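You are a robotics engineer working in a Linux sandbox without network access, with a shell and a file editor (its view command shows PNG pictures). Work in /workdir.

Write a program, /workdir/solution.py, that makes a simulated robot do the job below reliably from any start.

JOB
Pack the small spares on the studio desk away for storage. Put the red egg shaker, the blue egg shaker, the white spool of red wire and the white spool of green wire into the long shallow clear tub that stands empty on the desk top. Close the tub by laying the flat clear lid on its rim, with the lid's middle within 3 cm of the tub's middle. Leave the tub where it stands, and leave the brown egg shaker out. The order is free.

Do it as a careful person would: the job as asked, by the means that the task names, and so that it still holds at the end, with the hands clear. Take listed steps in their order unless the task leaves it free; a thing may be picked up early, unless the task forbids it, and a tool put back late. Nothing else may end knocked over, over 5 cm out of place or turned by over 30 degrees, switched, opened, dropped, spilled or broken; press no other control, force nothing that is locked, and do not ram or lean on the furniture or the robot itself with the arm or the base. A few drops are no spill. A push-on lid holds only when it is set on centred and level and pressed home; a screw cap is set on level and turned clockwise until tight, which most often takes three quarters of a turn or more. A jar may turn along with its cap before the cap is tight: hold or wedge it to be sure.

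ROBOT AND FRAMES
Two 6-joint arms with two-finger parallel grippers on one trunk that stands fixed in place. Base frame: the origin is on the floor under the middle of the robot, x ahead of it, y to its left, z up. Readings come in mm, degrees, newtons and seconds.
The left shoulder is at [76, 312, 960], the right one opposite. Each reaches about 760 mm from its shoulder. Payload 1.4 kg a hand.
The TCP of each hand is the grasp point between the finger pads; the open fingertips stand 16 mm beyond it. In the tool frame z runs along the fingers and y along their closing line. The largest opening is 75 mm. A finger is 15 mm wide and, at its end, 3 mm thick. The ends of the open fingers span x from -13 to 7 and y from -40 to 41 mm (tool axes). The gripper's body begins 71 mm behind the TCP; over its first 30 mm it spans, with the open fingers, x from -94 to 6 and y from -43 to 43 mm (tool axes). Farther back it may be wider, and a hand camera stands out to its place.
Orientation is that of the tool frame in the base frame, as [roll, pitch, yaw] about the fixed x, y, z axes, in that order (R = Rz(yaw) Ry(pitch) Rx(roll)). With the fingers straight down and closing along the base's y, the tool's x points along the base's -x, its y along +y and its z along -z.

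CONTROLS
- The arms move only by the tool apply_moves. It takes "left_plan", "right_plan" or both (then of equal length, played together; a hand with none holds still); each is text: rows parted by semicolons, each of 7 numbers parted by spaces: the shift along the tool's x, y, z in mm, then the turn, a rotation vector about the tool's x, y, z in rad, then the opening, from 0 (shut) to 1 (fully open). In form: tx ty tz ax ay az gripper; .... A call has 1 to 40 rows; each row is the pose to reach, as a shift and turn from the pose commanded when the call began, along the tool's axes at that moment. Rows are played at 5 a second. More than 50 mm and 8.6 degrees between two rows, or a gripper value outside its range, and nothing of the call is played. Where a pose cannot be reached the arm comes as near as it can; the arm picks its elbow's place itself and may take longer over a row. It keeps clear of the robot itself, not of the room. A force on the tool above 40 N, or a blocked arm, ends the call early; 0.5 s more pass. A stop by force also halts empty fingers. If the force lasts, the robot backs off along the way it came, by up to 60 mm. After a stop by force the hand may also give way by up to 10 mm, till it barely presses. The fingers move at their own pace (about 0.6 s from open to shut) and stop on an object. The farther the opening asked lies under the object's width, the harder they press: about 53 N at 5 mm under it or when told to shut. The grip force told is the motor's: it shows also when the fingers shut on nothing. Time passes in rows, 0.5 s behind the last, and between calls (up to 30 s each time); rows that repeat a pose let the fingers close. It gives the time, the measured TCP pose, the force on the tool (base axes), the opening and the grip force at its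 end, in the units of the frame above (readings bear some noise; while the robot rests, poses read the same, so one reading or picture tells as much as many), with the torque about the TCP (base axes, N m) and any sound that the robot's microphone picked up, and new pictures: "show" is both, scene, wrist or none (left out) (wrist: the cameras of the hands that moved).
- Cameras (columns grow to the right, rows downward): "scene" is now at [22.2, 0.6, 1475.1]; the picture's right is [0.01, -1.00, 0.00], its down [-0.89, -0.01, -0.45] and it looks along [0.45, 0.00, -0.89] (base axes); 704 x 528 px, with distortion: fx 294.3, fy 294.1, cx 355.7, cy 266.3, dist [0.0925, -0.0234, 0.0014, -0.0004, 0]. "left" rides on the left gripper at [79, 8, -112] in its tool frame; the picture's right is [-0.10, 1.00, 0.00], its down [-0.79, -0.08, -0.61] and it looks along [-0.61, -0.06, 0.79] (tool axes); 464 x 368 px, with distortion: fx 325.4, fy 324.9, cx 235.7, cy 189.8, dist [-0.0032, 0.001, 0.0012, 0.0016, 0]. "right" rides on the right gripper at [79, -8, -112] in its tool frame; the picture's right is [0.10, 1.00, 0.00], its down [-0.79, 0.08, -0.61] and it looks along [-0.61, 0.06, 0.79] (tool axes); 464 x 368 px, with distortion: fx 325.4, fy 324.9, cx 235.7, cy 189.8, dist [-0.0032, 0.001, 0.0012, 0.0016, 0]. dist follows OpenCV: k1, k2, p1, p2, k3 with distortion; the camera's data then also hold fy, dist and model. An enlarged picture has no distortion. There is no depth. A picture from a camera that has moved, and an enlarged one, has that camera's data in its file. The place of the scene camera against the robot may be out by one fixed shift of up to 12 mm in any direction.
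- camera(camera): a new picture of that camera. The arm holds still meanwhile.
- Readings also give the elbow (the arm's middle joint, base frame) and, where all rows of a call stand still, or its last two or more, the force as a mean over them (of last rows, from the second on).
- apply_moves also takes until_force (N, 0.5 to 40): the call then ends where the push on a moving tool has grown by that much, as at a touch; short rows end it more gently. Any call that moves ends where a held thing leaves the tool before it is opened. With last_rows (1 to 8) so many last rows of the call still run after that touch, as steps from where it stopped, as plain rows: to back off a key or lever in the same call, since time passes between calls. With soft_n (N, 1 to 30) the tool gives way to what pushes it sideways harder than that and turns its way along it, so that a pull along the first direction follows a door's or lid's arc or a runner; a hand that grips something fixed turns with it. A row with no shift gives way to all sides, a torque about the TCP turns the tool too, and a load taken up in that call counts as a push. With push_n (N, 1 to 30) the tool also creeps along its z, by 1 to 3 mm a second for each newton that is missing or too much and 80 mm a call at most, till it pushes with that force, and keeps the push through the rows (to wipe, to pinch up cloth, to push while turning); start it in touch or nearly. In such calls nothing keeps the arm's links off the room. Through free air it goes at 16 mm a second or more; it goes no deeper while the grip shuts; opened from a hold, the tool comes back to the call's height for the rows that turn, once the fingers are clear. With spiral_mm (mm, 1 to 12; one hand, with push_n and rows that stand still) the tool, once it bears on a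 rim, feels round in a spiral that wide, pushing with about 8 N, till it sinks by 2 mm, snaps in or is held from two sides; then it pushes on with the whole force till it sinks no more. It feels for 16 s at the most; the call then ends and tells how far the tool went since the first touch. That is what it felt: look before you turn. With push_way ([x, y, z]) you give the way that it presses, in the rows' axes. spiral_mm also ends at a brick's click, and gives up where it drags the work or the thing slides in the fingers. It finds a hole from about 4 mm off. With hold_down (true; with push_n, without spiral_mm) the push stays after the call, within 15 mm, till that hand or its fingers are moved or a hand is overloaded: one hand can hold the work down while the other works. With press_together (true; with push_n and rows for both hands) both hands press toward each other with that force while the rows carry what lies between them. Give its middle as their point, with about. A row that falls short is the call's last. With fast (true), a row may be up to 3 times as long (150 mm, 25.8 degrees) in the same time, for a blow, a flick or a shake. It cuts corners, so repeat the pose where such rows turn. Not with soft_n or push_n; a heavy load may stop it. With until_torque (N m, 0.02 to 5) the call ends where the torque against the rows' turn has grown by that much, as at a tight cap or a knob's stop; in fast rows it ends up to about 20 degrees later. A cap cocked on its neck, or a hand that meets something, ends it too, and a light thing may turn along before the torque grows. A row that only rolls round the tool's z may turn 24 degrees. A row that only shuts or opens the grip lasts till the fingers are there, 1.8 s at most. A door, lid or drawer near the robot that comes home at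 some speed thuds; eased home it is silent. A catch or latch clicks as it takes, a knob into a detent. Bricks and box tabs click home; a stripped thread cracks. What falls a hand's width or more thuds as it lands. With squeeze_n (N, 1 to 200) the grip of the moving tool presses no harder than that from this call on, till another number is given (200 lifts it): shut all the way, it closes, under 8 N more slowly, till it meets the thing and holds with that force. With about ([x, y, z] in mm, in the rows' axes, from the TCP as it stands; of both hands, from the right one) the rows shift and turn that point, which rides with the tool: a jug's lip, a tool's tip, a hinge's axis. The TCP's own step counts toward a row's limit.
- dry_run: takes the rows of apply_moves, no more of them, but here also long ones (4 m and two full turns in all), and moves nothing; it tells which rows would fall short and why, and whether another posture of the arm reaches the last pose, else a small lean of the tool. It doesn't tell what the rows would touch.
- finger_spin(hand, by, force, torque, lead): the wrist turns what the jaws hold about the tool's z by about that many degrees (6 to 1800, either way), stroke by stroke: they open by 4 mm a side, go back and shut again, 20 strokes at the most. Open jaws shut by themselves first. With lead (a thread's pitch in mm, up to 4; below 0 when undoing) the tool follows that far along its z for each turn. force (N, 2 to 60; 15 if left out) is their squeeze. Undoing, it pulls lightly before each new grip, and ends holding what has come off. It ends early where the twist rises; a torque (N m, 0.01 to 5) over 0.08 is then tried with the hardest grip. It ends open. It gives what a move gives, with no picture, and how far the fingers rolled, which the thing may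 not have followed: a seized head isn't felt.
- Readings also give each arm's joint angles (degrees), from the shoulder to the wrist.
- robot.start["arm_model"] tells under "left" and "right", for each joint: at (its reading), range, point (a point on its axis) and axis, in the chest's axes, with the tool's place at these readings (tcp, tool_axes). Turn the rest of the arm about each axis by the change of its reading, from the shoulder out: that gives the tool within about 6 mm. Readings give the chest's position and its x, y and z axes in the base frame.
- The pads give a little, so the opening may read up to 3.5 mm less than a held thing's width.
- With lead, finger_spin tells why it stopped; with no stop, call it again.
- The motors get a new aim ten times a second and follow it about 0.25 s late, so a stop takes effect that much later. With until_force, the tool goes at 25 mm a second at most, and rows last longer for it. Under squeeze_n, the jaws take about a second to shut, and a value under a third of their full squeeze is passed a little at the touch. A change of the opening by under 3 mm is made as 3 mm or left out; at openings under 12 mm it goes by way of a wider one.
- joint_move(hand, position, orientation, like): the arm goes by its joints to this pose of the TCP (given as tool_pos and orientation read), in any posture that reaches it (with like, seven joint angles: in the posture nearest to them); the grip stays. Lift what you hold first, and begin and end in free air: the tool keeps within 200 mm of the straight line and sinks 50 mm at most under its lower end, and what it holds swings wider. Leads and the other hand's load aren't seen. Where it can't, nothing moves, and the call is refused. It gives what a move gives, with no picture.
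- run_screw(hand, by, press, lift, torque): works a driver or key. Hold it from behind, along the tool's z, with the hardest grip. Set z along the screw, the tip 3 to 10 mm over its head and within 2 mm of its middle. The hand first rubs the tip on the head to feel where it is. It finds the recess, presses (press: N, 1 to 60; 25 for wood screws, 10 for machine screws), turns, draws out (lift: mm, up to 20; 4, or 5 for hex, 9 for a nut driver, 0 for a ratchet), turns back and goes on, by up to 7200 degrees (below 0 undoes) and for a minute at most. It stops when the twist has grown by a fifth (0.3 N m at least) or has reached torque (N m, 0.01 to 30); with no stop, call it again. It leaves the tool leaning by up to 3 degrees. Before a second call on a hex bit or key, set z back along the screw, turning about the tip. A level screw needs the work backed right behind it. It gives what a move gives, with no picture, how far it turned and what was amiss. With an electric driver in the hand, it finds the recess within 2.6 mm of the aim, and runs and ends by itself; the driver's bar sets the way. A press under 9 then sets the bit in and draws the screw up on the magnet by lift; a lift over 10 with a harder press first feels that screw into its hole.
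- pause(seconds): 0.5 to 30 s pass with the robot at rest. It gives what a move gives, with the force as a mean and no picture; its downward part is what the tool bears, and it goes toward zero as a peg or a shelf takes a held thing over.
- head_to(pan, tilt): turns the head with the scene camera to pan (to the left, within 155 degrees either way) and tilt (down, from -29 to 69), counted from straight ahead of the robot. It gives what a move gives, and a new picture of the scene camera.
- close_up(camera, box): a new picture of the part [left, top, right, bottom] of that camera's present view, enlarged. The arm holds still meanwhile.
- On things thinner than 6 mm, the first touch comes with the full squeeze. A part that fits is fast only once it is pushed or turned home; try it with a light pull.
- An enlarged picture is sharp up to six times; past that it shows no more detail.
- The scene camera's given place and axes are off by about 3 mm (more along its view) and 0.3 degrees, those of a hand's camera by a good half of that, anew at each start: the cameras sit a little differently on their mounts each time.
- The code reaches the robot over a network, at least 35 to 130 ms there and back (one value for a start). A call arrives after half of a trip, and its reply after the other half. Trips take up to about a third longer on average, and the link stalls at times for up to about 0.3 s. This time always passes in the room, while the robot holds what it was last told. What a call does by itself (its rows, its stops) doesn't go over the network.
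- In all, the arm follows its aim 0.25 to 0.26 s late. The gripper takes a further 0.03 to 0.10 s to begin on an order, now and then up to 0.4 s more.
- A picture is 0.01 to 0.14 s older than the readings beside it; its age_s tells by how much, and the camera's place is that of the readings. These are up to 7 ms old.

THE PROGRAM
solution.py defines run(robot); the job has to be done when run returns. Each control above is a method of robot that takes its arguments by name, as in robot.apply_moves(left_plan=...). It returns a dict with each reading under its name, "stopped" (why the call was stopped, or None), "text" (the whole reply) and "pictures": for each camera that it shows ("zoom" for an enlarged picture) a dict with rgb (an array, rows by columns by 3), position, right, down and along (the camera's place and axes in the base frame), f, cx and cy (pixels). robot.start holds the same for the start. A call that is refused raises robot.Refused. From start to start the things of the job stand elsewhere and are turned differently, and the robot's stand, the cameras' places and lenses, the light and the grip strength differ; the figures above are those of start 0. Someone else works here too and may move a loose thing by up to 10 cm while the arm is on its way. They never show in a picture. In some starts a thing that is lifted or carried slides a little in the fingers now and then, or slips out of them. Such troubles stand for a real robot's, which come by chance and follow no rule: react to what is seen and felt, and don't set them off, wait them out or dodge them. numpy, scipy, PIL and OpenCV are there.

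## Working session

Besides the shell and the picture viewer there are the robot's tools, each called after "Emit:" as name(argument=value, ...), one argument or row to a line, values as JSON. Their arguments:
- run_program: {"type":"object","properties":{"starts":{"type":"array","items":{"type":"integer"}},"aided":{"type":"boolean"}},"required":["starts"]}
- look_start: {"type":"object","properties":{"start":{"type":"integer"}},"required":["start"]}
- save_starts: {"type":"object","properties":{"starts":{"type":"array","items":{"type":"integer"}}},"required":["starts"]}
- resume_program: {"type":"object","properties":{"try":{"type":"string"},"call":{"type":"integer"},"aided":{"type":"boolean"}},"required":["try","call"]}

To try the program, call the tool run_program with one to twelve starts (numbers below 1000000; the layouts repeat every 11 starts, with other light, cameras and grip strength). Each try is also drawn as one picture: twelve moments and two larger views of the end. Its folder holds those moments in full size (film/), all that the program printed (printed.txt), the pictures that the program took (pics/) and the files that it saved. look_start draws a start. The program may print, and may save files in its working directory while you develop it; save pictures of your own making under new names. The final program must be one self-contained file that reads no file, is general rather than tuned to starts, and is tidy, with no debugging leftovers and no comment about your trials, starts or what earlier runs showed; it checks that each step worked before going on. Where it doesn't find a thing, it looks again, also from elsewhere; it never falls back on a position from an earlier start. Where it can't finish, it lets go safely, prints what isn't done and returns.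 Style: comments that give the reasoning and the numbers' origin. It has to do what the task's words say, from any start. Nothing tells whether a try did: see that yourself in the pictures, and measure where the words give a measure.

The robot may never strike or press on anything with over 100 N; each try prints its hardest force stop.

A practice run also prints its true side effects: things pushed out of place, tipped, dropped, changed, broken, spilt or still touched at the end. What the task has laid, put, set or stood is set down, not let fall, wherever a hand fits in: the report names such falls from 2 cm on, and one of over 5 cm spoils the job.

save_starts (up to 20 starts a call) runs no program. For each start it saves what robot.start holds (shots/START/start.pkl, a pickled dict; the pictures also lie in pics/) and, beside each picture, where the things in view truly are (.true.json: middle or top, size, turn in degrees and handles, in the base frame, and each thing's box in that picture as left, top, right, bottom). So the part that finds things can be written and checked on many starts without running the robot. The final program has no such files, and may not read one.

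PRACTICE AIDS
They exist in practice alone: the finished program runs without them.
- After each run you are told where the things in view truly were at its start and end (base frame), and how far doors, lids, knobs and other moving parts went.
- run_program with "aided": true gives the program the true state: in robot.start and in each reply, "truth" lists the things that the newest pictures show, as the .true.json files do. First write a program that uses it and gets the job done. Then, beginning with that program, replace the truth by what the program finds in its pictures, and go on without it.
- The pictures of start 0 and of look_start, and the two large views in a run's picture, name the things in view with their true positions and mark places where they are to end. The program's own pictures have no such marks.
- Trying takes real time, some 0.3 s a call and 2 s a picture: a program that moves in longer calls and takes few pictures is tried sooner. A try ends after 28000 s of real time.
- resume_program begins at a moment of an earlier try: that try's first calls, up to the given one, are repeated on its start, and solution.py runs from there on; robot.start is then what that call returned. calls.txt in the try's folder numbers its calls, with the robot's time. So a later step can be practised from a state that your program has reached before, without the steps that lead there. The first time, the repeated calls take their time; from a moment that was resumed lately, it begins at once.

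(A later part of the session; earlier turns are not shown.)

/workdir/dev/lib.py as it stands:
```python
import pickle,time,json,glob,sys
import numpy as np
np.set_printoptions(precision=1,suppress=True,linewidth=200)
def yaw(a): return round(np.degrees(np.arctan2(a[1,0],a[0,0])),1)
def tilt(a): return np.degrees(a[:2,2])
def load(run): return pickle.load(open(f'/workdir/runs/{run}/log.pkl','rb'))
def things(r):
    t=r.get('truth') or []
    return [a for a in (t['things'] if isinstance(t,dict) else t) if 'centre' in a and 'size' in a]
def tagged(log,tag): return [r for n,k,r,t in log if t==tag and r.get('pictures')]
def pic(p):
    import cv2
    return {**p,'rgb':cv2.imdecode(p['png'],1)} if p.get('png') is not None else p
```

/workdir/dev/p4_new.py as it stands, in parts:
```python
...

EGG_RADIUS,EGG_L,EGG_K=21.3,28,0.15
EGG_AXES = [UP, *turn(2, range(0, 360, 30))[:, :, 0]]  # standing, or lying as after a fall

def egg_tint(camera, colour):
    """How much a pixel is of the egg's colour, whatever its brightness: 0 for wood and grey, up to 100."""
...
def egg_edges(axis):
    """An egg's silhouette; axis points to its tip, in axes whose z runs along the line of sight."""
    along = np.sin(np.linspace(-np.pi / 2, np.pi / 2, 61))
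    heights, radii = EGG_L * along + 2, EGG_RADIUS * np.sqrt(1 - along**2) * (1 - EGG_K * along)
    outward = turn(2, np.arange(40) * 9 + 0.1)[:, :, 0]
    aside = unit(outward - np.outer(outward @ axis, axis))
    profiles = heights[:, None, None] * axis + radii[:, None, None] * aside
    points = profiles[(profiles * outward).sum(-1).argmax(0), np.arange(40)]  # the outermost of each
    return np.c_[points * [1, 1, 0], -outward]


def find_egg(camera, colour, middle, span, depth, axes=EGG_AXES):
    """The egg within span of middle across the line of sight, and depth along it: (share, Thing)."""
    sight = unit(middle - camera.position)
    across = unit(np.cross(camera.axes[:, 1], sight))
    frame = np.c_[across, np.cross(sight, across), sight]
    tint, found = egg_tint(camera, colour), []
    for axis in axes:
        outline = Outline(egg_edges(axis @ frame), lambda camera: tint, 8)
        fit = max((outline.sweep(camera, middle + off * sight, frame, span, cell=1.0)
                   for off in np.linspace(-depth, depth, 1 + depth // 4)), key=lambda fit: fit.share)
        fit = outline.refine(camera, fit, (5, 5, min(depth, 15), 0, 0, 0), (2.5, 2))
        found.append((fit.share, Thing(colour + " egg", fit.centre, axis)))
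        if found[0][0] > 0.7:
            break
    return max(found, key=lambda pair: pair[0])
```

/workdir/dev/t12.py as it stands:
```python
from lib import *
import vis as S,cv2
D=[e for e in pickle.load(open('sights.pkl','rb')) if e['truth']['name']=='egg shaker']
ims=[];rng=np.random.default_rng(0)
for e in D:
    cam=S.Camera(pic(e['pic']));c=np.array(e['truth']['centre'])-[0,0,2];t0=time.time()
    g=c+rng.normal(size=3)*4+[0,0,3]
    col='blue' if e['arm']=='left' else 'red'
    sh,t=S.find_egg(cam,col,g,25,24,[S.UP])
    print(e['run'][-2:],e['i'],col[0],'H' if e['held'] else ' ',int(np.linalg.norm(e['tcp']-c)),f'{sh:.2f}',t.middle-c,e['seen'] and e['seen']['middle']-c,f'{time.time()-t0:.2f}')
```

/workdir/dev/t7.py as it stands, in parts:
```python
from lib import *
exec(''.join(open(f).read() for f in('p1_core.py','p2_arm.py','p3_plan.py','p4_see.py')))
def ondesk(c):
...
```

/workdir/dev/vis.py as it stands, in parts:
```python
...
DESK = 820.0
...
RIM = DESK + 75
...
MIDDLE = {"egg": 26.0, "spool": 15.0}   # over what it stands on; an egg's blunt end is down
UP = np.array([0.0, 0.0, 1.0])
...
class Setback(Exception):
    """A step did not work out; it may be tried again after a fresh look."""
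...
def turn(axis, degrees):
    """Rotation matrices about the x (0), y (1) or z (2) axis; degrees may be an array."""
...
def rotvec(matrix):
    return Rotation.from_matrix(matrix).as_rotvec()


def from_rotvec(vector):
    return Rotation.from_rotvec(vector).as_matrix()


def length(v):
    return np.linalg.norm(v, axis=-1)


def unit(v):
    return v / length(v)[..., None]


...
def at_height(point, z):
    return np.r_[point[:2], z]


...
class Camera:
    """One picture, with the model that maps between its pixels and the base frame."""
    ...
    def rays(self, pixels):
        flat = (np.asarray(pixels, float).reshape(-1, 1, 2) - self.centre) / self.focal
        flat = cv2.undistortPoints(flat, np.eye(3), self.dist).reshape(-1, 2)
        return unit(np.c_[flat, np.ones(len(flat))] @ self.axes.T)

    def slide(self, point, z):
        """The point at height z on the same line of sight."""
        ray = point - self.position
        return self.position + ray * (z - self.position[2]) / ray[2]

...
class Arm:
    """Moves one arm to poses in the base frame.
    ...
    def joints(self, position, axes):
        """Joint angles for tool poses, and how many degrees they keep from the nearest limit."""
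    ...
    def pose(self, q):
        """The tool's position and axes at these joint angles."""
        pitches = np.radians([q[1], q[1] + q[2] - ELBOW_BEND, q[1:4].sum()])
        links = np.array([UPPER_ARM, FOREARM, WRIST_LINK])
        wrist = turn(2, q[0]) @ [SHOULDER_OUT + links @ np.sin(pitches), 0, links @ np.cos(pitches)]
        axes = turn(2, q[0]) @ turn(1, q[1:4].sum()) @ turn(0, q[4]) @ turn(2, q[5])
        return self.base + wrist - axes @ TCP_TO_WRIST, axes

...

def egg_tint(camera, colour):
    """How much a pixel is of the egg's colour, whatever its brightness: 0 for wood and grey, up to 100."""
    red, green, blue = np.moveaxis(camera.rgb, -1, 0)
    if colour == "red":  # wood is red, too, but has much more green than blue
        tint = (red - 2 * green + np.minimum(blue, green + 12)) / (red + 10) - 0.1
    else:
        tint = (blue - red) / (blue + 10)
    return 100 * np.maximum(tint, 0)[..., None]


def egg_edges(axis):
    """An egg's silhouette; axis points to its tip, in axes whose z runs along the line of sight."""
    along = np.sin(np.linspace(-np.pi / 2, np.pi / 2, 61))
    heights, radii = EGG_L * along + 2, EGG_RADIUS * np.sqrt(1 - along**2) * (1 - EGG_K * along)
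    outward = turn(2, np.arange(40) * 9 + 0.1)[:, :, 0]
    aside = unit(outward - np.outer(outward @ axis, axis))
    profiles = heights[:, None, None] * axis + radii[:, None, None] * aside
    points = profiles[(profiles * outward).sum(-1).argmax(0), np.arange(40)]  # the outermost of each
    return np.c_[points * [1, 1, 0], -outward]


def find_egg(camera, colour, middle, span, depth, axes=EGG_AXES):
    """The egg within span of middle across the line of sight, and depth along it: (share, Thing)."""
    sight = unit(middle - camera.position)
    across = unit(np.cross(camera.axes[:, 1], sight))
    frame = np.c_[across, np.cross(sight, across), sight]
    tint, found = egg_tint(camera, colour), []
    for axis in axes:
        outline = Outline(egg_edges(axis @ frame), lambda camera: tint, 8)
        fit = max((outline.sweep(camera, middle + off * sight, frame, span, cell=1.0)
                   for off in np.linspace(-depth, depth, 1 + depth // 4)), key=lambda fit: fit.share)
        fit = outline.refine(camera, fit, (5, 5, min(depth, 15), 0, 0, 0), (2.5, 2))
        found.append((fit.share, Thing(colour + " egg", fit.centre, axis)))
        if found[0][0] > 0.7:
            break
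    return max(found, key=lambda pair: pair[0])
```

```bash
cd /workdir/dev && python3 t13.py "[(20.3,28,.12),(20.3,29,.12),(20.3,30,.12),(20.6,29,.13)]"; sed -i 's/=21.3,28,0.15/=20.6,29,0.12/' p4_new.py; cat p1_core.py p2_arm.py p3_plan.py p4_new.py > vis.py; python3 t12.py | awk '{printf "%s%s", $0, (NR%2?" | ":"\n")}' | sed -E 's/\] (\[[^]]*\]|None) 0\.[0-9]+/]/g; s/ +/ /g'
```

```text
20.3 28 0.12 0.872 depth err -2.9 -5.4 4.3
20.3 29 0.12 0.873 depth err -1.1 -3.2 4.7
20.3 30 0.12 0.851 depth err 1.5 -0.4 5.1
20.6 29 0.13 0.873 depth err -0.2 -1.3 4.5
33 52 r 76 1.00 [-0.2 5.1 6. ] | 33 55 r 43 0.93 [-0.5 5.4 5.7]
33 58 r 12 0.80 [-0.2 3.4 5.5] | 33 68 r H 9 0.97 [-2.3 2.7 3.5]
33 87 b 70 0.85 [ 3.6 -0.1 2.7] | 33 91 b 39 0.88 [3.7 1.6 1.4]
33 94 b 5 0.97 [2.8 5.9 1.1] | 33 105 b H 4 0.85 [ 1.2 -3.4 1. ]
34 55 r 77 0.82 [-2.9 0.5 6.1] | 34 58 r 37 0.90 [-2.4 -0.9 5.6]
34 61 r 5 0.95 [-2.1 -1.5 5. ] | 34 72 r H 4 0.78 [-0.7 0.5 3.1]
34 94 b 78 0.97 [9.5 4.2 4. ] | 34 98 b 37 1.00 [9.1 5.7 2.6]
34 102 b 6 1.00 [5. 5.6 4.1] | 34 112 b H 3 0.75 [ 2.8 -10.3 6.5]
35 16 r 78 0.93 [-0.3 1.2 3.9] | 35 19 r 36 0.95 [-1.7 -0.3 4.3]
35 22 r 3 0.82 [-2.8 -2.1 4.2] | 35 37 r 78 1.00 [-0.3 -0.3 5.9]
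35 40 r 36 0.93 [-1.8 -0.3 4.2] | 35 43 r 2 0.82 [-2.5 -2.9 4.7]
35 54 r H 8 0.68 [-2.6 6.9 11.8] | 35 111 b 74 0.95 [6.4 3.9 2.7]
35 114 b 42 1.00 [6.9 6.4 0.8] | 35 117 b 7 1.00 [3.4 5.3 2.5]
35 129 b H 2 0.93 [-0. -8.6 3.5] | 36 53 r 80 1.00 [-1.6 -0.1 4.5]
36 56 r 39 0.85 [-1.3 -2.1 3. ] | 36 59 r 4 0.95 [-1.2 -1.1 1.4]
36 76 r 80 1.00 [-1.5 0. 5.9] | 36 81 r 31 0.90 [-0.9 -1.8 3.7]
36 86 r 6 1.00 [-1.2 -0. 2.8] | 36 106 r 95 1.00 [-1.3 -2. 5.1]
36 111 r 27 0.90 [-0.7 -1.5 3. ] | 36 116 r 8 1.00 [-0.6 -1.1 1.6]
37 17 b 74 0.97 [ 1.8 0.2 -2.7] | 37 20 b 30 1.00 [ 5.1 -1. -4.4]
37 23 b 5 0.97 [ 4.7 -2.2 -3.7] | 37 35 b H 6 0.65 [-8.9 -2.2 6.3]
37 92 r 77 0.95 [-5.7 12.2 7.6] | 37 95 r 49 0.85 [-5.1 8.3 6.5]
37 98 r 11 0.78 [-4.7 6.2 6.2] | 37 108 r H 16 0.80 [-0.5 9.6 19.7]
38 16 r 78 0.88 [0.5 0.2 5.6] | 38 19 r 34 0.90 [0.9 1.1 3.5]
38 23 r 2 0.80 [ 1. -1.1 3. ] | 38 35 r H 4 0.65 [1.6 4.3 4.1]
38 137 b 75 0.88 [ 2.6 -1.1 -3.4] | 38 140 b 35 0.90 [ 3.9 -3.2 -3.3]
38 145 b 10 0.93 [ 4.2 -4.7 -2.3] | 38 154 b H 3 0.57 [ 3.5 -8.5 -1.1]
39 72 r 77 0.93 [-8. 2.1 2.5] | 39 75 r 33 1.00 [-3.9 0.4 0.3]
39 78 r 6 0.88 [-3.3 0.7 -0.1] | 39 88 r H 4 0.65 [-0.1 1.3 3. ]
39 112 b 75 1.00 [ 3.2 -1.1 -2.1] | 39 115 b 41 0.97 [ 1.8 1.2 -1.3]
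39 118 b 6 0.90 [0.2 3.3 0. ] | 39 130 b H 7 0.88 [ 1.7 -4.9 2.9]
40 58 r 77 0.97 [5.1 1.8 9.3] | 40 61 r 37 0.97 [ 6.2 -0.5 5.8]
40 65 r 4 0.93 [ 3.6 -2.2 5.7] | 40 75 r H 13 0.72 [ 6.1 10.6 12.9]
40 105 r 75 0.97 [5.5 0.5 7.5] | 40 109 r 40 1.00 [ 4.7 -1.2 3. ]
40 112 r 5 0.90 [ 1.9 -1.9 3.6] | 40 123 r H 8 0.88 [5.4 8.7 8.2]
41 16 r 76 0.75 [-2.7 -3.1 3. ] | 41 30 r 77 0.80 [-2.5 -3.1 3.7]
41 34 r 34 0.80 [-0.7 -2.7 3.6] | 41 48 r 74 0.80 [-2. -3.6 5.1]
41 52 r 35 0.72 [-1.3 0.1 2.6] | 41 56 r 18 0.75 [ 0.2 -2.7 4.3]
41 71 r 77 0.78 [-2.3 -2.8 3.9] | 41 75 r 31 0.80 [-0.9 -1.9 3.5]
41 79 r 17 0.72 [ 0.8 -2.5 4. ] | 41 94 r 75 0.75 [-2.1 -3.2 3.2]
41 98 r 25 0.75 [-0.4 -2.8 4.9] | 41 102 r 28 0.65 [ 1. -3. 4.6]
41 164 r 100 0.57 [ 1.5 -2.7 6.3] | 41 221 b 73 1.00 [ 8.9 -2.5 5.4]
41 225 b 42 0.97 [7.2 0.9 4.3] | 41 229 b 5 1.00 [3.8 1.7 6.4]
41 242 b H 6 0.85 [ 0.1 -8.1 6.7] | 42 16 r 70 0.82 [-2.3 -1.2 0.7]
42 19 r 35 0.95 [-1. -2.8 1.7] | 42 34 r 71 0.88 [-1.8 -1.9 1.8]
42 37 r 34 0.90 [-0.8 -4.2 1.8] | 42 40 r 17 0.82 [-0.4 -0.8 2.4]
42 51 r H 18 1.00 [-3. 4.6 4.8] | 42 167 b 72 0.88 [ 5.9 -2.9 12.1]
42 172 b 41 0.82 [ 6.1 -5.8 9.3] | 42 187 b 70 0.82 [ 6.6 -3.4 12. ]
42 191 b 42 0.70 [ 5.2 -4.4 10.6] | 42 195 b 9 0.72 [ 7.5 -9.8 9.6]
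42 229 b 70 0.85 [ 9.8 -2.4 12.7] | 42 232 b 43 0.85 [10.8 -2.5 9.4]
42 235 b 7 0.95 [ 7.4 -1.3 10.2] | 42 246 b H 13 0.60 [ 8.8 -11.9 13.9]
43 16 r 78 0.97 [1.2 0.5 4.5] | 43 19 r 37 0.78 [1.1 1.4 2.7]
43 22 r 3 0.82 [ 0.4 -0.1 3.6] | 43 32 r H 2 0.70 [-1.6 -1.5 5.2]
43 134 b 76 0.88 [ 1.6 -1.8 7.5] | 43 137 b 47 0.88 [ 1.3 -2.8 7.4]
43 142 b 10 0.82 [-0.5 -1.9 7.7] | 43 153 b H 6 0.80 [-4. -7.2 8.4]
```

```bash
cd /workdir/dev && sed -i 's/=20.6,29,0.12/=21,29,0.12/' p4_new.py; cat p1_core.py p2_arm.py p3_plan.py p4_new.py > vis.py; cat > t14.py <<'E'
from lib import *
import vis as S
from scipy.spatial.transform import Rotation as R
class Rb: pass
D=pickle.load(open('sights.pkl','rb'));rb=Rb();rb.start=load('009_start35')[0][2];arms={a:S.Arm(rb,a) for a in('left','right')}
rows=[]
for e in D:
    c=np.array(e['truth']['centre'],float)
    if e['truth']['name']=='egg shaker':
        c=c-[0,0,2];s,t=S.find_egg(S.Camera(pic(e['pic'])),'blue' if e['arm']=='left' else 'red',c+[3,0,4],25,24,[S.UP]);m=t.middle
        if s<.65:continue
    elif e['seen']: m=e['seen']['middle']
    else: continue
    if np.linalg.norm(e['tcp']-c)>50:continue
    arm=arms[e['arm']];A=R.from_euler('xyz',e['ori'],degrees=True).as_matrix();q=arm.joints(e['tcp'],A)[0];loc=(m-e['tcp'])@A
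    J=[];
    for j in range(6):
        p,a=arm.pose(q+np.eye(6)[j]*.01);p0,a0=arm.pose(q);J.append((p+a@loc-p0-a0@loc)/.01)
    # gravity moment of a hand mass 90 mm behind the tcp
    G=[]
    for j in range(6):
        p,a=arm.pose(q+np.eye(6)[j]*.01);G.append(-((p+a@[-30,0,-110])-(p0+a0@[-30,0,-110]))[2]/.01)
    rows.append((e['run']+e['arm'],c-m,np.array(J).T,np.array(G),e['held'],q,A))
E=np.array([r[1] for r in rows]);print(len(rows),'mean',E.mean(0),'rms',np.sqrt((E**2).mean(0)))
def fit(F,name):
    X=np.concatenate(F);w=np.linalg.lstsq(X,E.ravel(),rcond=None)[0];res=(E.ravel()-X@w).reshape(-1,3)
    H=np.array([r[4] for r in rows]);print(name,np.round(w,2).tolist(),'rms',np.sqrt((res**2).mean(0)),'held',np.sqrt((res[H]**2).mean(0)),'max',np.abs(res).max(0));return res
fit([np.eye(3) for r in rows],'const')
fit([(r[2]*r[3])[:,1:5] for r in rows],'grav')
fit([(r[2]*np.tanh(r[3]*2))[:,1:5] for r in rows],'sign')
fit([np.c_[(r[2]*np.tanh(r[3]*2))[:,1:5],(r[2]*r[3])[:,1:5]] for r in rows],'both')
res=fit([np.c_[(r[2]*np.tanh(r[3]*2))[:,1:5],(r[2]*r[3])[:,1:5],np.eye(3)] for r in rows],'both+c')
fit([np.c_[np.cross(np.cross(r[6][:,2],-S.UP),r[6][:,2]),np.eye(3)[:,2]] for r in rows],'droop')
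E
python3 t14.py
```

```text
133 mean [-1.5  0.2 -3.2] rms [3.6 4.5 5. ]
const [-1.49, 0.16, -3.19] rms [3.3 4.5 3.8] held [2.8 6.9 5.1] max [11.2 12.7 16.4]
grav [0.05, -0.05, 1.25, 1.93] rms [3.  3.9 3.3] held [3.2 5.6 4.3] max [ 6.8 11.3 10.9]
sign [0.47, -0.37, 1.31, 1.08] rms [3.  3.9 3.4] held [3.2 5.6 4.5] max [ 7.8 11.  13.2]
both [-0.52, -0.36, 0.65, -0.36, 0.11, 0.03, 0.51, 2.51] rms [3.  3.9 3.3] held [3.1 5.7 4.2] max [ 7.2 11.2 10.6]
both+c [-7.09, 4.42, 0.32, 1.06, 0.52, -0.45, 1.04, 0.26, 7.07, 1.01, -14.25] rms [3.1 3.1 3.3] held [2.8 3.9 4.2] max [ 8.7  9.3 10.6]
droop [8.27, -1.46] rms [3.  4.  3.4] held [3.  5.5 4.6] max [ 8.8 11.6 12.6]
```

```bash
cd /workdir/dev && cp -r . ../dev_v1_backup 2>/dev/null; cat > p2_arm.py <<'E'


# ---------------------------------------------------------------- the arms

# Link lengths and joint ranges follow robot.start["arm_model"]. The joints are: base turn, shoulder,
# elbow, wrist pitch, wrist yaw, roll. The elbow is kept 3 mm short of full stretch, where it could flip.
UPPER_ARM, FOREARM, WRIST_LINK, SHOULDER_OUT = 264.0, 252.2, 73.8, 20.0
ELBOW_BEND = 13.8  # the elbow's reading when the arm is stretched
TCP_TO_WRIST = np.array([-44.0, 0.0, -166.5])
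JOINT_LOW = np.array([-140.0, -87.5, 26.0, -87.5, -87.5, -117.5])
JOINT_HIGH = np.array([140.0, 117.5, 174.5, 87.5, 87.5, 117.5])
FRICTION = np.array([0.25, 0.85, 0.5, 0.4, 0.3, 0.25])  # measured: by so much each joint trails its command
FULL_OPENING = 75.0
# Over the rim: a held egg hangs 30 below the TCP, which may be 20 lower than read; 30 are left.
CRUISE = RIM + 80


def hand_shape(opening, side):
    """The hand as balls (x, y, z, radius) in the tool frame."""
    balls = []
    for back in np.linspace(0, 1, 11):  # wedge-shaped fingers, 80 long
        for x in np.linspace(7, -13 - 81 * back, 3 + int(4 * back)):
            for y in (opening / 2, opening / 2 + 3 + 25 * back):
                balls += [(x, y, 16 - 80 * back, 0), (x, -y, 16 - 80 * back, 0)]
    balls += [(x, y, -80, 9) for x in np.linspace(-88, 0, 6) for y in np.linspace(-35, 35, 5)]  # body
    balls += [(-44, 0, z, 30) for z in np.linspace(-110, -240, 6)]  # wrist
    balls += [(x, side * 6, -118, 6) for x in np.linspace(-10, 75, 10)]  # the camera's stalk
    balls.append((86, side * 8, -120, 16))  # camera
    return np.array(balls, float)


def placed(balls, position, axes):
    """Balls given in the tool frame, carried to one or many poses of the tool: (centres, radii)."""
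    return balls[:, :3] @ np.swapaxes(axes, -1, -2) + np.asarray(position)[..., None, :], balls[:, 3]


def eased(count):
    """Shares of the way, row by row, that start and end gently; the largest step is 1.5 / count."""
    s = np.arange(1, count + 1) / count
    return s * s * (3 - 2 * s)


def straight(start, goal):
    """A path, which is a function of 0..1, from one pose (position, axes) to another."""
    swing = rotvec(goal[1] @ start[1].T)
    return lambda s: (start[0] + s * (goal[0] - start[0]), from_rotvec(s * swing) @ start[1])


class Arm:
    """Moves one arm to poses in the base frame.

    Rows count from the commanded pose, which the robot does not tell, so it is kept in aim; that
    holds as long as every command is within reach. The soft joints are commanded beyond their
    goals: by their friction, the way they move, and by a trim for the load.
    """

    def __init__(self, robot, name):
        self.robot, self.name = robot, name
        self.side = 1 if name == "left" else -1
        points = np.array(robot.start["arm_model"][name]["point"]) + robot.start["chest position"]
        self.base = at_height(points[0], points[1, 2])
        self.read(robot.start)
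        self.aim = self.position, self.axes, min(self.opening, FULL_OPENING)
        self.friction, self.trim, self.way = FRICTION, np.zeros(6), np.zeros(6)

    def read(self, reply):
        self.position = np.array(reply[self.name + "_tool_pos"], float)
        self.axes = Rotation.from_euler("xyz", reply[self.name + "_orientation"], degrees=True).as_matrix()
        self.opening = reply[self.name + "_opening"]

    def look(self):
        return Camera(self.robot.camera(camera=self.name)["pictures"][self.name])

    def solve(self, position, axes):
        """Joint angles for tool poses, and by how many mm the arm is too short for them."""
        wrist = position + axes @ TCP_TO_WRIST - self.base
        heading = np.degrees(np.arctan2(wrist[..., 1], wrist[..., 0]))
        m = turn(2, -heading) @ axes
        pitch = np.arctan2(m[..., 0, 2], m[..., 2, 2]) % (2 * np.pi)
        out = length(wrist[..., :2]) - SHOULDER_OUT - WRIST_LINK * np.sin(pitch)
        high = wrist[..., 2] - WRIST_LINK * np.cos(pitch)
        span = np.hypot(out, high)
        cosine = (span**2 - UPPER_ARM**2 - FOREARM**2) / (2 * UPPER_ARM * FOREARM)
        bend = np.maximum(np.arccos(np.clip(cosine, -1, 1)), np.radians(JOINT_LOW[2] - ELBOW_BEND))
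        across, along = FOREARM * np.sin(bend), UPPER_ARM + FOREARM * np.cos(bend)
        shoulder = np.degrees(np.arctan2(out, high) - np.arctan2(across, along))
        elbow = np.degrees(bend) + ELBOW_BEND
        q = np.stack([heading, shoulder, elbow, np.degrees(pitch) - shoulder - elbow,
                      -np.degrees(np.arcsin(np.clip(m[..., 1, 2], -1, 1))),
                      np.degrees(np.arctan2(m[..., 1, 0], m[..., 1, 1]))], -1)
        return q, span - np.hypot(across, along)

    def joints(self, position, axes):
        return self.solve(position, axes)[0]

    def spare(self, position, axes):
        """How many degrees the joints keep from the nearest limit at these poses; negative out of reach."""
        q, short = self.solve(position, axes)
        return np.minimum(q - JOINT_LOW, JOINT_HIGH - q).min(-1) - short

    def pose(self, q):
        """The tool's position and axes at these joint angles."""
        pitches = np.radians([q[1], q[1] + q[2] - ELBOW_BEND, q[1:4].sum()])
        links = np.array([UPPER_ARM, FOREARM, WRIST_LINK])
        wrist = turn(2, q[0]) @ [SHOULDER_OUT + links @ np.sin(pitches), 0, links @ np.cos(pitches)]
        axes = turn(2, q[0]) @ turn(1, q[1:4].sum()) @ turn(0, q[4]) @ turn(2, q[5])
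        return self.base + wrist - axes @ TCP_TO_WRIST, axes

    def heading_to(self, points):
        out = points - self.base
        return np.degrees(np.arctan2(out[..., 1], out[..., 0]))

    def within_reach(self, position, axes):
        """The axes, swung outward no more than it takes to reach the position with 2 degrees to spare."""
        swing = np.arange(60.0)
        swung = from_rotvec(np.radians(swing)[:, None] * unit(np.cross(position - self.base, UP))) @ axes
        return swung[np.argmax(np.minimum(self.spare(position, swung), 2) - 0.2 * swing)]

    def by_joints(self, start, goal):
        """A path on which the joints turn evenly, except that the TCP does not sag on the way."""
        a, b = self.joints(*start), self.joints(*goal)

        def path(s):
            position, axes = self.pose(a + s * (b - a))
            return at_height(position, max(position[2], start[0][2] + s * (goal[0][2] - start[0][2]))), axes
        return path

    def follow(self, path, step, opening=None, **options):
        """Runs along a path by about step mm a row at the most, and takes the opening on the way."""
        opening = self.aim[2] if opening is None else opening
        positions, axes = map(np.array, zip(*map(path, np.linspace(0, 1, 21))))
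        q = self.joints(positions, axes)
        # A degree counts as 5 mm: near full stretch the elbow swings fast for little way, and overshoots.
        distance = 20 * max(length(np.diff(positions, axis=0)).max(), 5 * np.abs(np.diff(q, axis=0)).max())
        rows, last = [], q[0]
        for s in eased(int(1.5 * distance / step) + 2):
            now = self.joints(*path(s))
            self.way, last = np.clip(self.way + (now - last) / 0.1, -1, 1), now  # turns over within 0.2 degrees
            command = np.clip(now + self.trim + self.friction * self.way, JOINT_LOW, JOINT_HIGH)
            rows.append((*self.pose(command), self.aim[2] + s * (opening - self.aim[2])))
        self.play(rows, **options)

    def move(self, position, axes, step, far=False, **options):
        """Moves straight to the pose, or if it is far, by the joints."""
        route = self.by_joints if far else straight
        self.follow(route((self.position, self.axes), (position, self.within_reach(position, axes))), step, **options)

    def reach(self, position, axes, step, tolerance, **options):
        """A move that ends in free air, and is topped up till the readings agree with the goal."""
        axes = self.within_reach(position, axes)
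        self.move(position, axes, step, **options)
        for _ in range(2):
            if length(self.position - position) < tolerance:
                break
            # One miss cannot tell friction from load, so each gets half the blame.
            miss = self.joints(position, axes) - self.joints(self.position, self.axes)
            friction = np.clip(self.friction + miss * self.way / 2, 0.6 * FRICTION, 1.5 * FRICTION)
            self.trim = np.clip(self.trim + miss - (friction - self.friction) * self.way, -4, 4)
            self.friction = friction
            self.move(position, axes, 10)

    def shift(self, by, step):
        self.move(self.position + by, self.axes, step)

    def rise(self):
        """Straight up to cruising height. The first 40 mm keep the lean, as the hand may be between things."""
        for z in (min(self.position[2] + 40, CRUISE), CRUISE):
            if self.position[2] < z - 8:
                self.reach(at_height(self.position, z), self.axes, 20, tolerance=12)

    def park(self):
        """Swings the arm out to its own side, high over the desk and out of the scene camera's way."""
        self.trim = np.zeros(6)
        position, axes = self.pose(np.array([self.side * 70.0, -12, 105, 62, 0, 0]))
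        self.move(position, axes, 40, far=True, opening=FULL_OPENING)
        # This is a command in the base frame, so aim is exact again.
        self.read(self.robot.joint_move(hand=self.name, position=position.tolist(), like=[-70, -12, 0, 105, 62, 90, 0],
                                        orientation=Rotation.from_matrix(axes).as_euler("xyz", degrees=True).tolist()))
        self.aim = position, axes, FULL_OPENING

    def grip(self, opening, rows=3, **options):
        self.play([(*self.aim[:2], opening)] * rows, **options)

    def play(self, aims, **options):
        """Plays (position, axes, opening) after one another; a stop is a Setback."""
        rows = []
        for last, aim in zip([self.aim, *aims], aims):
            # Steps are split to stay under a row's limits, 50 mm and 0.15 rad.
            count = int(max(length(aim[0] - last[0]) / 48, length(rotvec(aim[1] @ last[1].T)) / 0.145)) + 1
            rows += [(*straight(last, aim)((i + 1) / count), aim[2]) for i in range(count)]
        for first in range(0, len(rows), 40):
            part, (origin, frame, _) = rows[first:first + 40], self.aim
            numbers = [(*((position - origin) @ frame), *rotvec(frame.T @ axes), opening / FULL_OPENING)
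                       for position, axes, opening in part]
            plan = "; ".join(" ".join(f"{v:.4f}" for v in row) for row in numbers)
            reply = self.robot.apply_moves(**{self.name + "_plan": plan}, **options)
            self.read(reply)
            self.aim = part[-1]
            if reply["stopped"]:
                self.aim = self.position, self.axes, self.aim[2]  # a stop puts the command where the tool is
                raise Setback(f"the {self.name} arm was {reply['stopped']}")
E
python3 - <<'E'
s=open('p4_new.py').read()
a=s.index("EGG_RADIUS,EGG_L");b=s.index("EGG_AXES")
s=s[:a]+s[b:]
s=s.replace('''    heights, radii = EGG_L * along + 2, EGG_RADIUS * np.sqrt(1 - along**2) * (1 - EGG_K * along)
''','''    heights, radii = 29 * along + 2, 21 * np.sqrt(1 - along**2) * (1 - 0.12 * along)  # fitted to pictures
''')
s=s.replace('''def find_egg(camera, colour, middle, span, depth, axes=EGG_AXES):
    """The egg within span of middle across the line of sight, and depth along it: (share, Thing)."""''','''def find_egg(camera, colour, middle, span, depth, axes=EGG_AXES):
    """The egg within span of middle across the line of sight, and within depth along it: (share, Thing).

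    The first of the axes is the expected one; the others are tried only if it fits badly.
    """''')
s=s.replace("if found[0][0] > 0.7:","if found[0][0] > 0.75:").replace("    return max(found, key=lambda pair: pair[0])\n","    return max(found, key=lambda pair: pair[0] + 0.15 * (pair is found[0]))\n")
s+='''

def egg_patches(camera, colour):
    """Where eggs would stand that show as patches of that colour, of a size that may be an egg's."""
    tint, middles = egg_tint(camera, colour), []
    for level in (35, 15):  # behind clear plastic the colours are paler
        mask = cv2.morphologyEx((tint > level).astype(np.uint8), cv2.MORPH_OPEN, np.ones((5, 5), np.uint8))
        _, _, stats, pixels = cv2.connectedComponentsWithStats(mask)
        for area, ray in zip(stats[1:, cv2.CC_STAT_AREA], camera.rays(pixels)[1:]):
            middle = camera.slide(camera.position + ray, DESK + MIDDLE["egg"])
            area = area * ((middle - camera.position) @ camera.axes[:, 2] / camera.focal[0])**2
            if ray[2] < -0.2 and 400 < area < 4000 and all(length(middle - other) > 8 for other in middles):
                middles.append(middle)  # a whole egg shows 1500 to 1900 square mm
    return middles
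'''
open('p4_see.py','w').write(s)
E
rm p4_new.py; cat p1_core.py p2_arm.py p3_plan.py p4_see.py > vis.py
cat > t15.py <<'E'
from lib import *
import vis as S,os
# egg search in the survey pictures
for run in sys.argv[1:]:
    log=load(run);out=[]
    for i,(n,k,r,tag) in enumerate(log):
        if n=='close_up' and 'list_spares' in tag:
            cam=S.Camera(pic(r['pictures']['zoom']));T=things(r);eggs=[np.array(t['centre']) for t in T if t['name']=='egg shaker' and t['centre'][0]<800]
            for col in('red','blue'):
                for m in S.egg_patches(cam,col):
                    if not(380<m[0]<790 and abs(m[1])<640):continue
                    s,t=S.find_egg(cam,col,m,20,0);d=min([np.linalg.norm((t.middle-e)[:2]) for e in eggs]+[999])
                    out.append((col[0],round(s,2),int(d),'' if t.axis[2] else 'L',tuple(t.middle[:2].astype(int).tolist()) if d>20 else ''))
    good=[o for o in out if o[2]<=20];bad=[o for o in out if o[2]>20]
    print(run,len(good),'min',sorted(set(good),key=lambda o:o[1])[:4],'maxd',max(o[2] for o in good),'lying',sum(o[3]=='L' for o in good),'| false',sorted(set(bad),key=lambda o:-o[1])[:2])
E
time python3 t15.py 008_start33 008_start34 009_start{35..43} | sed 's/np.float64//g'
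```

```text
008_start33 13 min [('r', (0.48), 0, '', ''), ('b', (0.52), 7, '', ''), ('b', (0.55), 7, '', ''), ('b', (0.7), 1, '', '')] maxd 7 lying 0 | false [('b', (0.45), 218, 'L', (713, -15)), ('b', (0.42), 224, 'L', (713, 26))]
008_start34 11 min [('b', (0.38), 11, '', ''), ('b', (0.45), 4, '', ''), ('b', (0.45), 8, '', ''), ('r', (0.72), 4, '', '')] maxd 11 lying 2 | false [('r', (0.22), 567, '', (483, -633)), ('r', (0.2), 568, '', (482, -634))]
009_start35 19 min [('b', (0.52), 7, '', ''), ('b', (0.7), 8, 'L', ''), ('b', (0.72), 5, '', ''), ('b', (0.75), 5, '', '')] maxd 8 lying 2 | false [('b', (0.4), 196, '', (731, 21)), ('r', (0.38), 438, 'L', (797, -341))]
009_start36 12 min [('b', (0.35), 3, '', ''), ('b', (0.38), 3, '', ''), ('r', (0.78), 10, '', ''), ('r', (0.8), 13, '', '')] maxd 13 lying 0 | false [('b', (0.28), 309, '', (767, 612)), ('b', (0.28), 309, '', (767, 613))]
009_start37 12 min [('b', (0.48), 9, '', ''), ('b', (0.52), 9, '', ''), ('b', (0.55), 7, '', ''), ('b', (0.57), 10, '', '')] maxd 10 lying 0 | false [('r', (0.4), 116, '', (527, 266)), ('r', (0.35), 144, '', (526, 266))]
009_start38 11 min [('b', (0.42), 0, '', ''), ('b', (0.42), 2, '', ''), ('b', (0.57), 3, 'L', ''), ('b', (0.57), 1, '', '')] maxd 5 lying 1 | false [('r', (0.35), 43, 'L', (671, 298)), ('r', (0.32), 152, '', (518, 317))]
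009_start39 15 min [('b', (0.5), 19, '', ''), ('b', (0.52), 14, '', ''), ('b', (0.52), 18, '', ''), ('b', (0.52), 19, '', '')] maxd 19 lying 0 | false [('r', (0.35), 484, '', (753, -355)), ('r', (0.35), 349, '', (754, -352))]
009_start40 8 min [('b', (0.35), 8, '', ''), ('b', (0.42), 8, '', ''), ('b', (0.42), 6, '', ''), ('b', (0.48), 5, '', '')] maxd 10 lying 1 | false [('b', (0.3), 334, '', (727, 625)), ('b', (0.3), 333, '', (727, 625))]
009_start41 20 min [('b', (0.38), 8, '', ''), ('b', (0.4), 8, '', ''), ('b', (0.4), 6, '', ''), ('b', (0.42), 8, '', '')] maxd 8 lying 4 | false [('r', (0.48), 298, '', (772, -415)), ('r', (0.4), 296, '', (772, -412))]
009_start42 26 min [('b', (0.48), 7, '', ''), ('b', (0.5), 5, '', ''), ('b', (0.52), 7, '', ''), ('b', (0.55), 5, '', '')] maxd 12 lying 1 | false [('b', (0.5), 266, 'L', (770, 65)), ('b', (0.48), 253, 'L', (759, -60))]
009_start43 11 min [('b', (0.62), 3, '', ''), ('b', (0.68), 3, '', ''), ('b', (0.7), 3, '', ''), ('b', (0.72), 3, '', '')] maxd 3 lying 0 | false [('r', (0.38), 376, 'L', (795, -335)), ('r', (0.35), 376, 'L', (795, -335))]
real	0m31.356s
user	0m31.455s
sys	0m0.455s
```

```bash
cd /workdir/dev && python3 - <<'E'
s=open('p4_see.py').read()
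a=s.index("def egg_tint");b=s.index("def egg_edges")
s=s[:a]+'''def egg_tint(camera, colour):
    """How much of the egg's colour a pixel has, in grey levels. Wood is red, too, but with much green."""
    red, green, blue = np.split(camera.rgb, 3, axis=-1)
    return red - 2 * green + np.minimum(blue, green + 12) if colour == "red" else blue - red


'''+s[b:]
s=s.replace('''    sight = unit(middle - camera.position)
    across''','''    sight, distance = unit(middle - camera.position), length(middle - camera.position)
    across''')
s=s.replace("np.linspace(-depth, depth, 1 + depth // 4)","np.linspace(-depth, depth, 2 + int(50 * depth / distance))")
s=s.replace("(5, 5, min(depth, 15), 0, 0, 0)","(5, 5, 0.1 * distance, 0, 0, 0)")
s=s.replace("""    tint, middles = egg_tint(camera, colour), []
    for level in (35, 15):""","""    tint, middles = egg_tint(camera, colour)[..., 0] / (camera.rgb.max(-1) + 10), []
    for level in (0.4, 0.2):""")
open('p4_see.py','w').write(s)
s=open('t15.py').read()
s=s.replace("s,t=S.find_egg(cam,col,m,20,0);","s,t=S.find_egg(cam,col,m,20,40);t.middle=cam.slide(t.middle,846);")
s=s.replace("cam=S.Camera(pic(r['pictures']['zoom']));","cam=S.Camera(pic(r['pictures']['zoom']),[0,0,next(k['v'][3][2] for n,k,r,t in log if n=='note' and k['what']=='survey')]);")
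s=s.replace("out.append((col[0],round(s,2),int(d)","out.append((col[0]+('T' if abs(t.middle[1]-30)<160 else ''),round(s,2),int(d)")
open('t15.py','w').write(s)
s=open('t12.py').read()
s=s[:s.index("    print(")]+"""    out.append((sh,e['held'],*(t.middle-c),(t.middle-c)@S.unit(c-cam.position),col=='red'))
    if sh<.65 or np.linalg.norm(t.middle-c)>15: print(e['run'][-2:],e['i'],col[0],'H' if e['held'] else ' ',int(np.linalg.norm(e['tcp']-c)),f'{sh:.2f}',t.middle-c)
o=np.array(out,float);np.set_printoptions(precision=2)
for h in(0,1):
  for r in(0,1):x=o[(o[:,1]==h)&(o[:,-1]==r)];print(h,r,x.mean(0),x.std(0))
"""
s=s.replace("ims=[];","out=[];").replace("D=[e","if len(sys.argv)>1:exec(sys.argv[1])\nD=[e")
open('t12.py','w').write(s)
E
cat p1_core.py p2_arm.py p3_plan.py p4_see.py > vis.py; python3 t12.py;  python3 t15.py 008_start33 008_start34 009_start{35..43} | sed 's/np.float64//g; s/, ..)/)/g'
```

```text
33 68 r H 9 0.68 [ 13.5   6.  -12.6]
37 108 r H 16 0.78 [-1.   7.2 20.1]
38 35 r H 4 0.70 [ 2.9 19.1 -7.5]
40 75 r H 13 0.68 [ 9.3 20.7  4. ]
40 123 r H 8 0.75 [ 7.7 18.6 -4.2]
41 102 r   28 0.62 [ 1.1 -3.1  4.2]
41 164 r   100 0.60 [-0.3  2.6  2.1]
42 40 r   17 0.57 [-1.7  3.7 -1.3]
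42 229 b   70 0.85 [ 9.  -2.4 12.5]
42 246 b H 13 0.68 [ 13.8 -12.2  12.3]
43 22 r   3 0.60 [-0.5  4.6 -3.5]
43 32 r H 2 0.68 [  1.8  15.3 -14.8]
0 0 [ 0.92  0.    2.28  0.09  5.96 -1.29  0.  ] [0.07 0.   2.62 2.93 4.76 2.4  0.  ]
0 1 [ 0.86  0.   -0.14 -0.34  3.36 -2.66  1.  ] [0.11 0.   2.96 3.32 2.59 3.98 0.  ]
1 0 [ 0.79  1.    3.08 -5.35  4.83  3.38  0.  ] [0.07 0.   5.31 3.36 5.39 4.7  0.  ]
1 1 [0.77 1.   3.15 9.96 0.62 9.03 1.  ] [ 0.1   0.    5.01  7.45 10.13  9.95  0.  ]
008_start33 15 min [('rT', (0.55), 5, ''), ('rT', (0.57), 5, ''), ('rT', (0.62), 9, 'L'), ('rT', (0.75), 4, '')] maxd 9 lying 1 | false [('r', (0.57), 467, '', (811, -384)), ('r', (0.57), 384, '', (812, -384))]
008_start34 13 min [('rT', (0.95), 7, ''), ('r', (1.0), 5, ''), ('bT', (1.0), 7, ''), ('b', (1.0), 4, '')] maxd 7 lying 0 | false [('r', (0.4), 93, '', (529, 284)), ('r', (0.3), 127, '', (630, -158))]
009_start35 21 min [('rT', (0.98), 10, ''), ('bT', (1.0), 10, ''), ('rT', (1.0), 10, ''), ('r', (1.0), 7, '')] maxd 10 lying 0 | false [('r', (0.45), 102, '', (524, 343)), ('r', (0.42), 102, '', (525, 344))]
009_start36 8 min [('b', (0.9), 6, ''), ('b', (0.92), 6, ''), ('b', (0.95), 6, ''), ('r', (1.0), 6, '')] maxd 6 lying 0 | false [('b', (0.48), 290, '', (751, 599)), ('b', (0.45), 290, '', (752, 599))]
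009_start37 13 min [('r', (0.98), 8, ''), ('r', (1.0), 8, ''), ('rT', (1.0), 6, ''), ('bT', (1.0), 6, '')] maxd 8 lying 0 | false [('r', (0.5), 143, '', (539, 273)), ('r', (0.45), 109, '', (540, 274))]
009_start38 12 min [('rT', (0.32), 15, 'L'), ('b', (0.98), 1, ''), ('rT', (0.98), 1, ''), ('r', (1.0), 2, '')] maxd 15 lying 1 | false [('b', (0.48), 270, '', (750, 600)), ('r', (0.48), 270, 'L', (760, -239))]
009_start39 15 min [('rT', (0.75), 9, ''), ('rT', (0.85), 8, ''), ('rT', (0.88), 8, ''), ('rT', (0.95), 9, '')] maxd 12 lying 0 | false [('r', (0.57), 527, '', (797, -381)), ('r', (0.55), 401, '', (798, -381))]
009_start40 11 min [('rT', (1.0), 6, ''), ('r', (1.0), 7, ''), ('b', (1.0), 9, '')] maxd 9 lying 0 | false [('r', (0.45), 396, 'L', (779, -407)), ('r', (0.45), 137, '', (472, 380))]
009_start41 34 min [('r', (0.4), 17, ''), ('r', (0.48), 18, 'L'), ('r', (0.57), 18, 'L'), ('b', (0.92), 9, '')] maxd 18 lying 3 | false [('r', (0.5), 312, 'L', (787, -410)), ('r', (0.48), 22, '', (507, -316))]
009_start42 43 min [('r', (0.48), 13, 'L'), ('bT', (0.62), 6, ''), ('bT', (0.65), 6, ''), ('b', (0.95), 6, '')] maxd 13 lying 2 | false [('rT', (0.48), 228, 'L', (756, -112)), ('rT', (0.45), 283, 'L', (759, -115))]
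009_start43 15 min [('r', (0.42), 19, 'L'), ('rT', (0.48), 7, 'L'), ('b', (0.95), 5, ''), ('rT', (1.0), 8, '')] maxd 19 lying 3 | false [('r', (0.45), 114, '', (520, 272)), ('rT', (0.45), 197, 'L', (708, -67))]
```

```bash
cd /workdir/dev && cat > /tmp/a.txt <<'E'
_t=S.egg_tint
S.egg_tint=lambda c,k:_t(c,k)*(100/(c.rgb.max(-1,keepdims=True)+10))**PW
E
for pw in 0.5 0.8; do python3 t12.py "PW=$pw;$(cat /tmp/a.txt | tr '\n' ';')"; done
```

```text
37 108 r H 16 0.85 [-0.5  8.8 19.8]
38 35 r H 4 0.60 [ 2.5 11.2 -1.1]
39 78 r   6 0.55 [10.1 -0.4 -5.8]
40 75 r H 13 0.68 [ 6.6 12.5 11.4]
41 164 r   100 0.55 [-0.4  3.1  1.7]
42 195 b   9 0.68 [  7.7 -10.1   8.7]
42 229 b   70 0.80 [ 9.1 -2.4 12.5]
42 246 b H 13 0.68 [ 10.5 -11.7  13.5]
0 0 [ 0.89  0.    2.41 -0.17  5.72 -0.92  0.  ] [0.08 0.   2.81 3.37 4.67 3.19 0.  ]
0 1 [ 0.88  0.   -0.21 -0.21  3.13 -2.31  1.  ] [0.11 0.   2.95 3.09 2.28 3.6  0.  ]
1 0 [ 0.83  1.    2.52 -5.87  4.68  3.47  0.  ] [0.09 0.   4.22 3.11 5.17 3.12 0.  ]
1 1 [0.82 1.   1.31 6.81 5.55 2.59 1.  ] [0.14 0.   2.82 3.7  6.39 4.11 0.  ]
37 35 b H 6 0.47 [-6.4 -1.7  6.1]
37 108 r H 16 0.85 [-0.2  9.5 19.7]
38 35 r H 4 0.50 [ 2.5  9.5 -0.1]
39 78 r   6 0.55 [ 9.7 -0.3 -5.8]
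40 75 r H 13 0.72 [ 6.3 11.7 12.1]
41 164 r   100 0.60 [ 0.8 -0.7  4.6]
42 195 b   9 0.82 [ 7.4 -9.6  8.9]
42 229 b   70 0.80 [ 8.9 -2.4 12.8]
42 246 b H 13 0.65 [ 10.1 -11.7  13.6]
0 0 [ 0.86  0.    2.6  -0.25  5.57 -0.59  0.  ] [0.08 0.   2.94 3.4  4.65 3.19 0.  ]
0 1 [ 0.88  0.   -0.22 -0.28  3.04 -2.18  1.  ] [0.1  0.   2.98 3.01 2.15 3.47 0.  ]
1 0 [ 0.79  1.    0.88 -6.21  5.65  1.95  0.  ] [0.15 0.   4.39 3.22 3.75 4.05 0.  ]
1 1 [0.81 1.   1.03 6.25 6.22 1.65 1.  ] [0.16 0.   2.8  3.64 5.93 3.74 0.  ]
```

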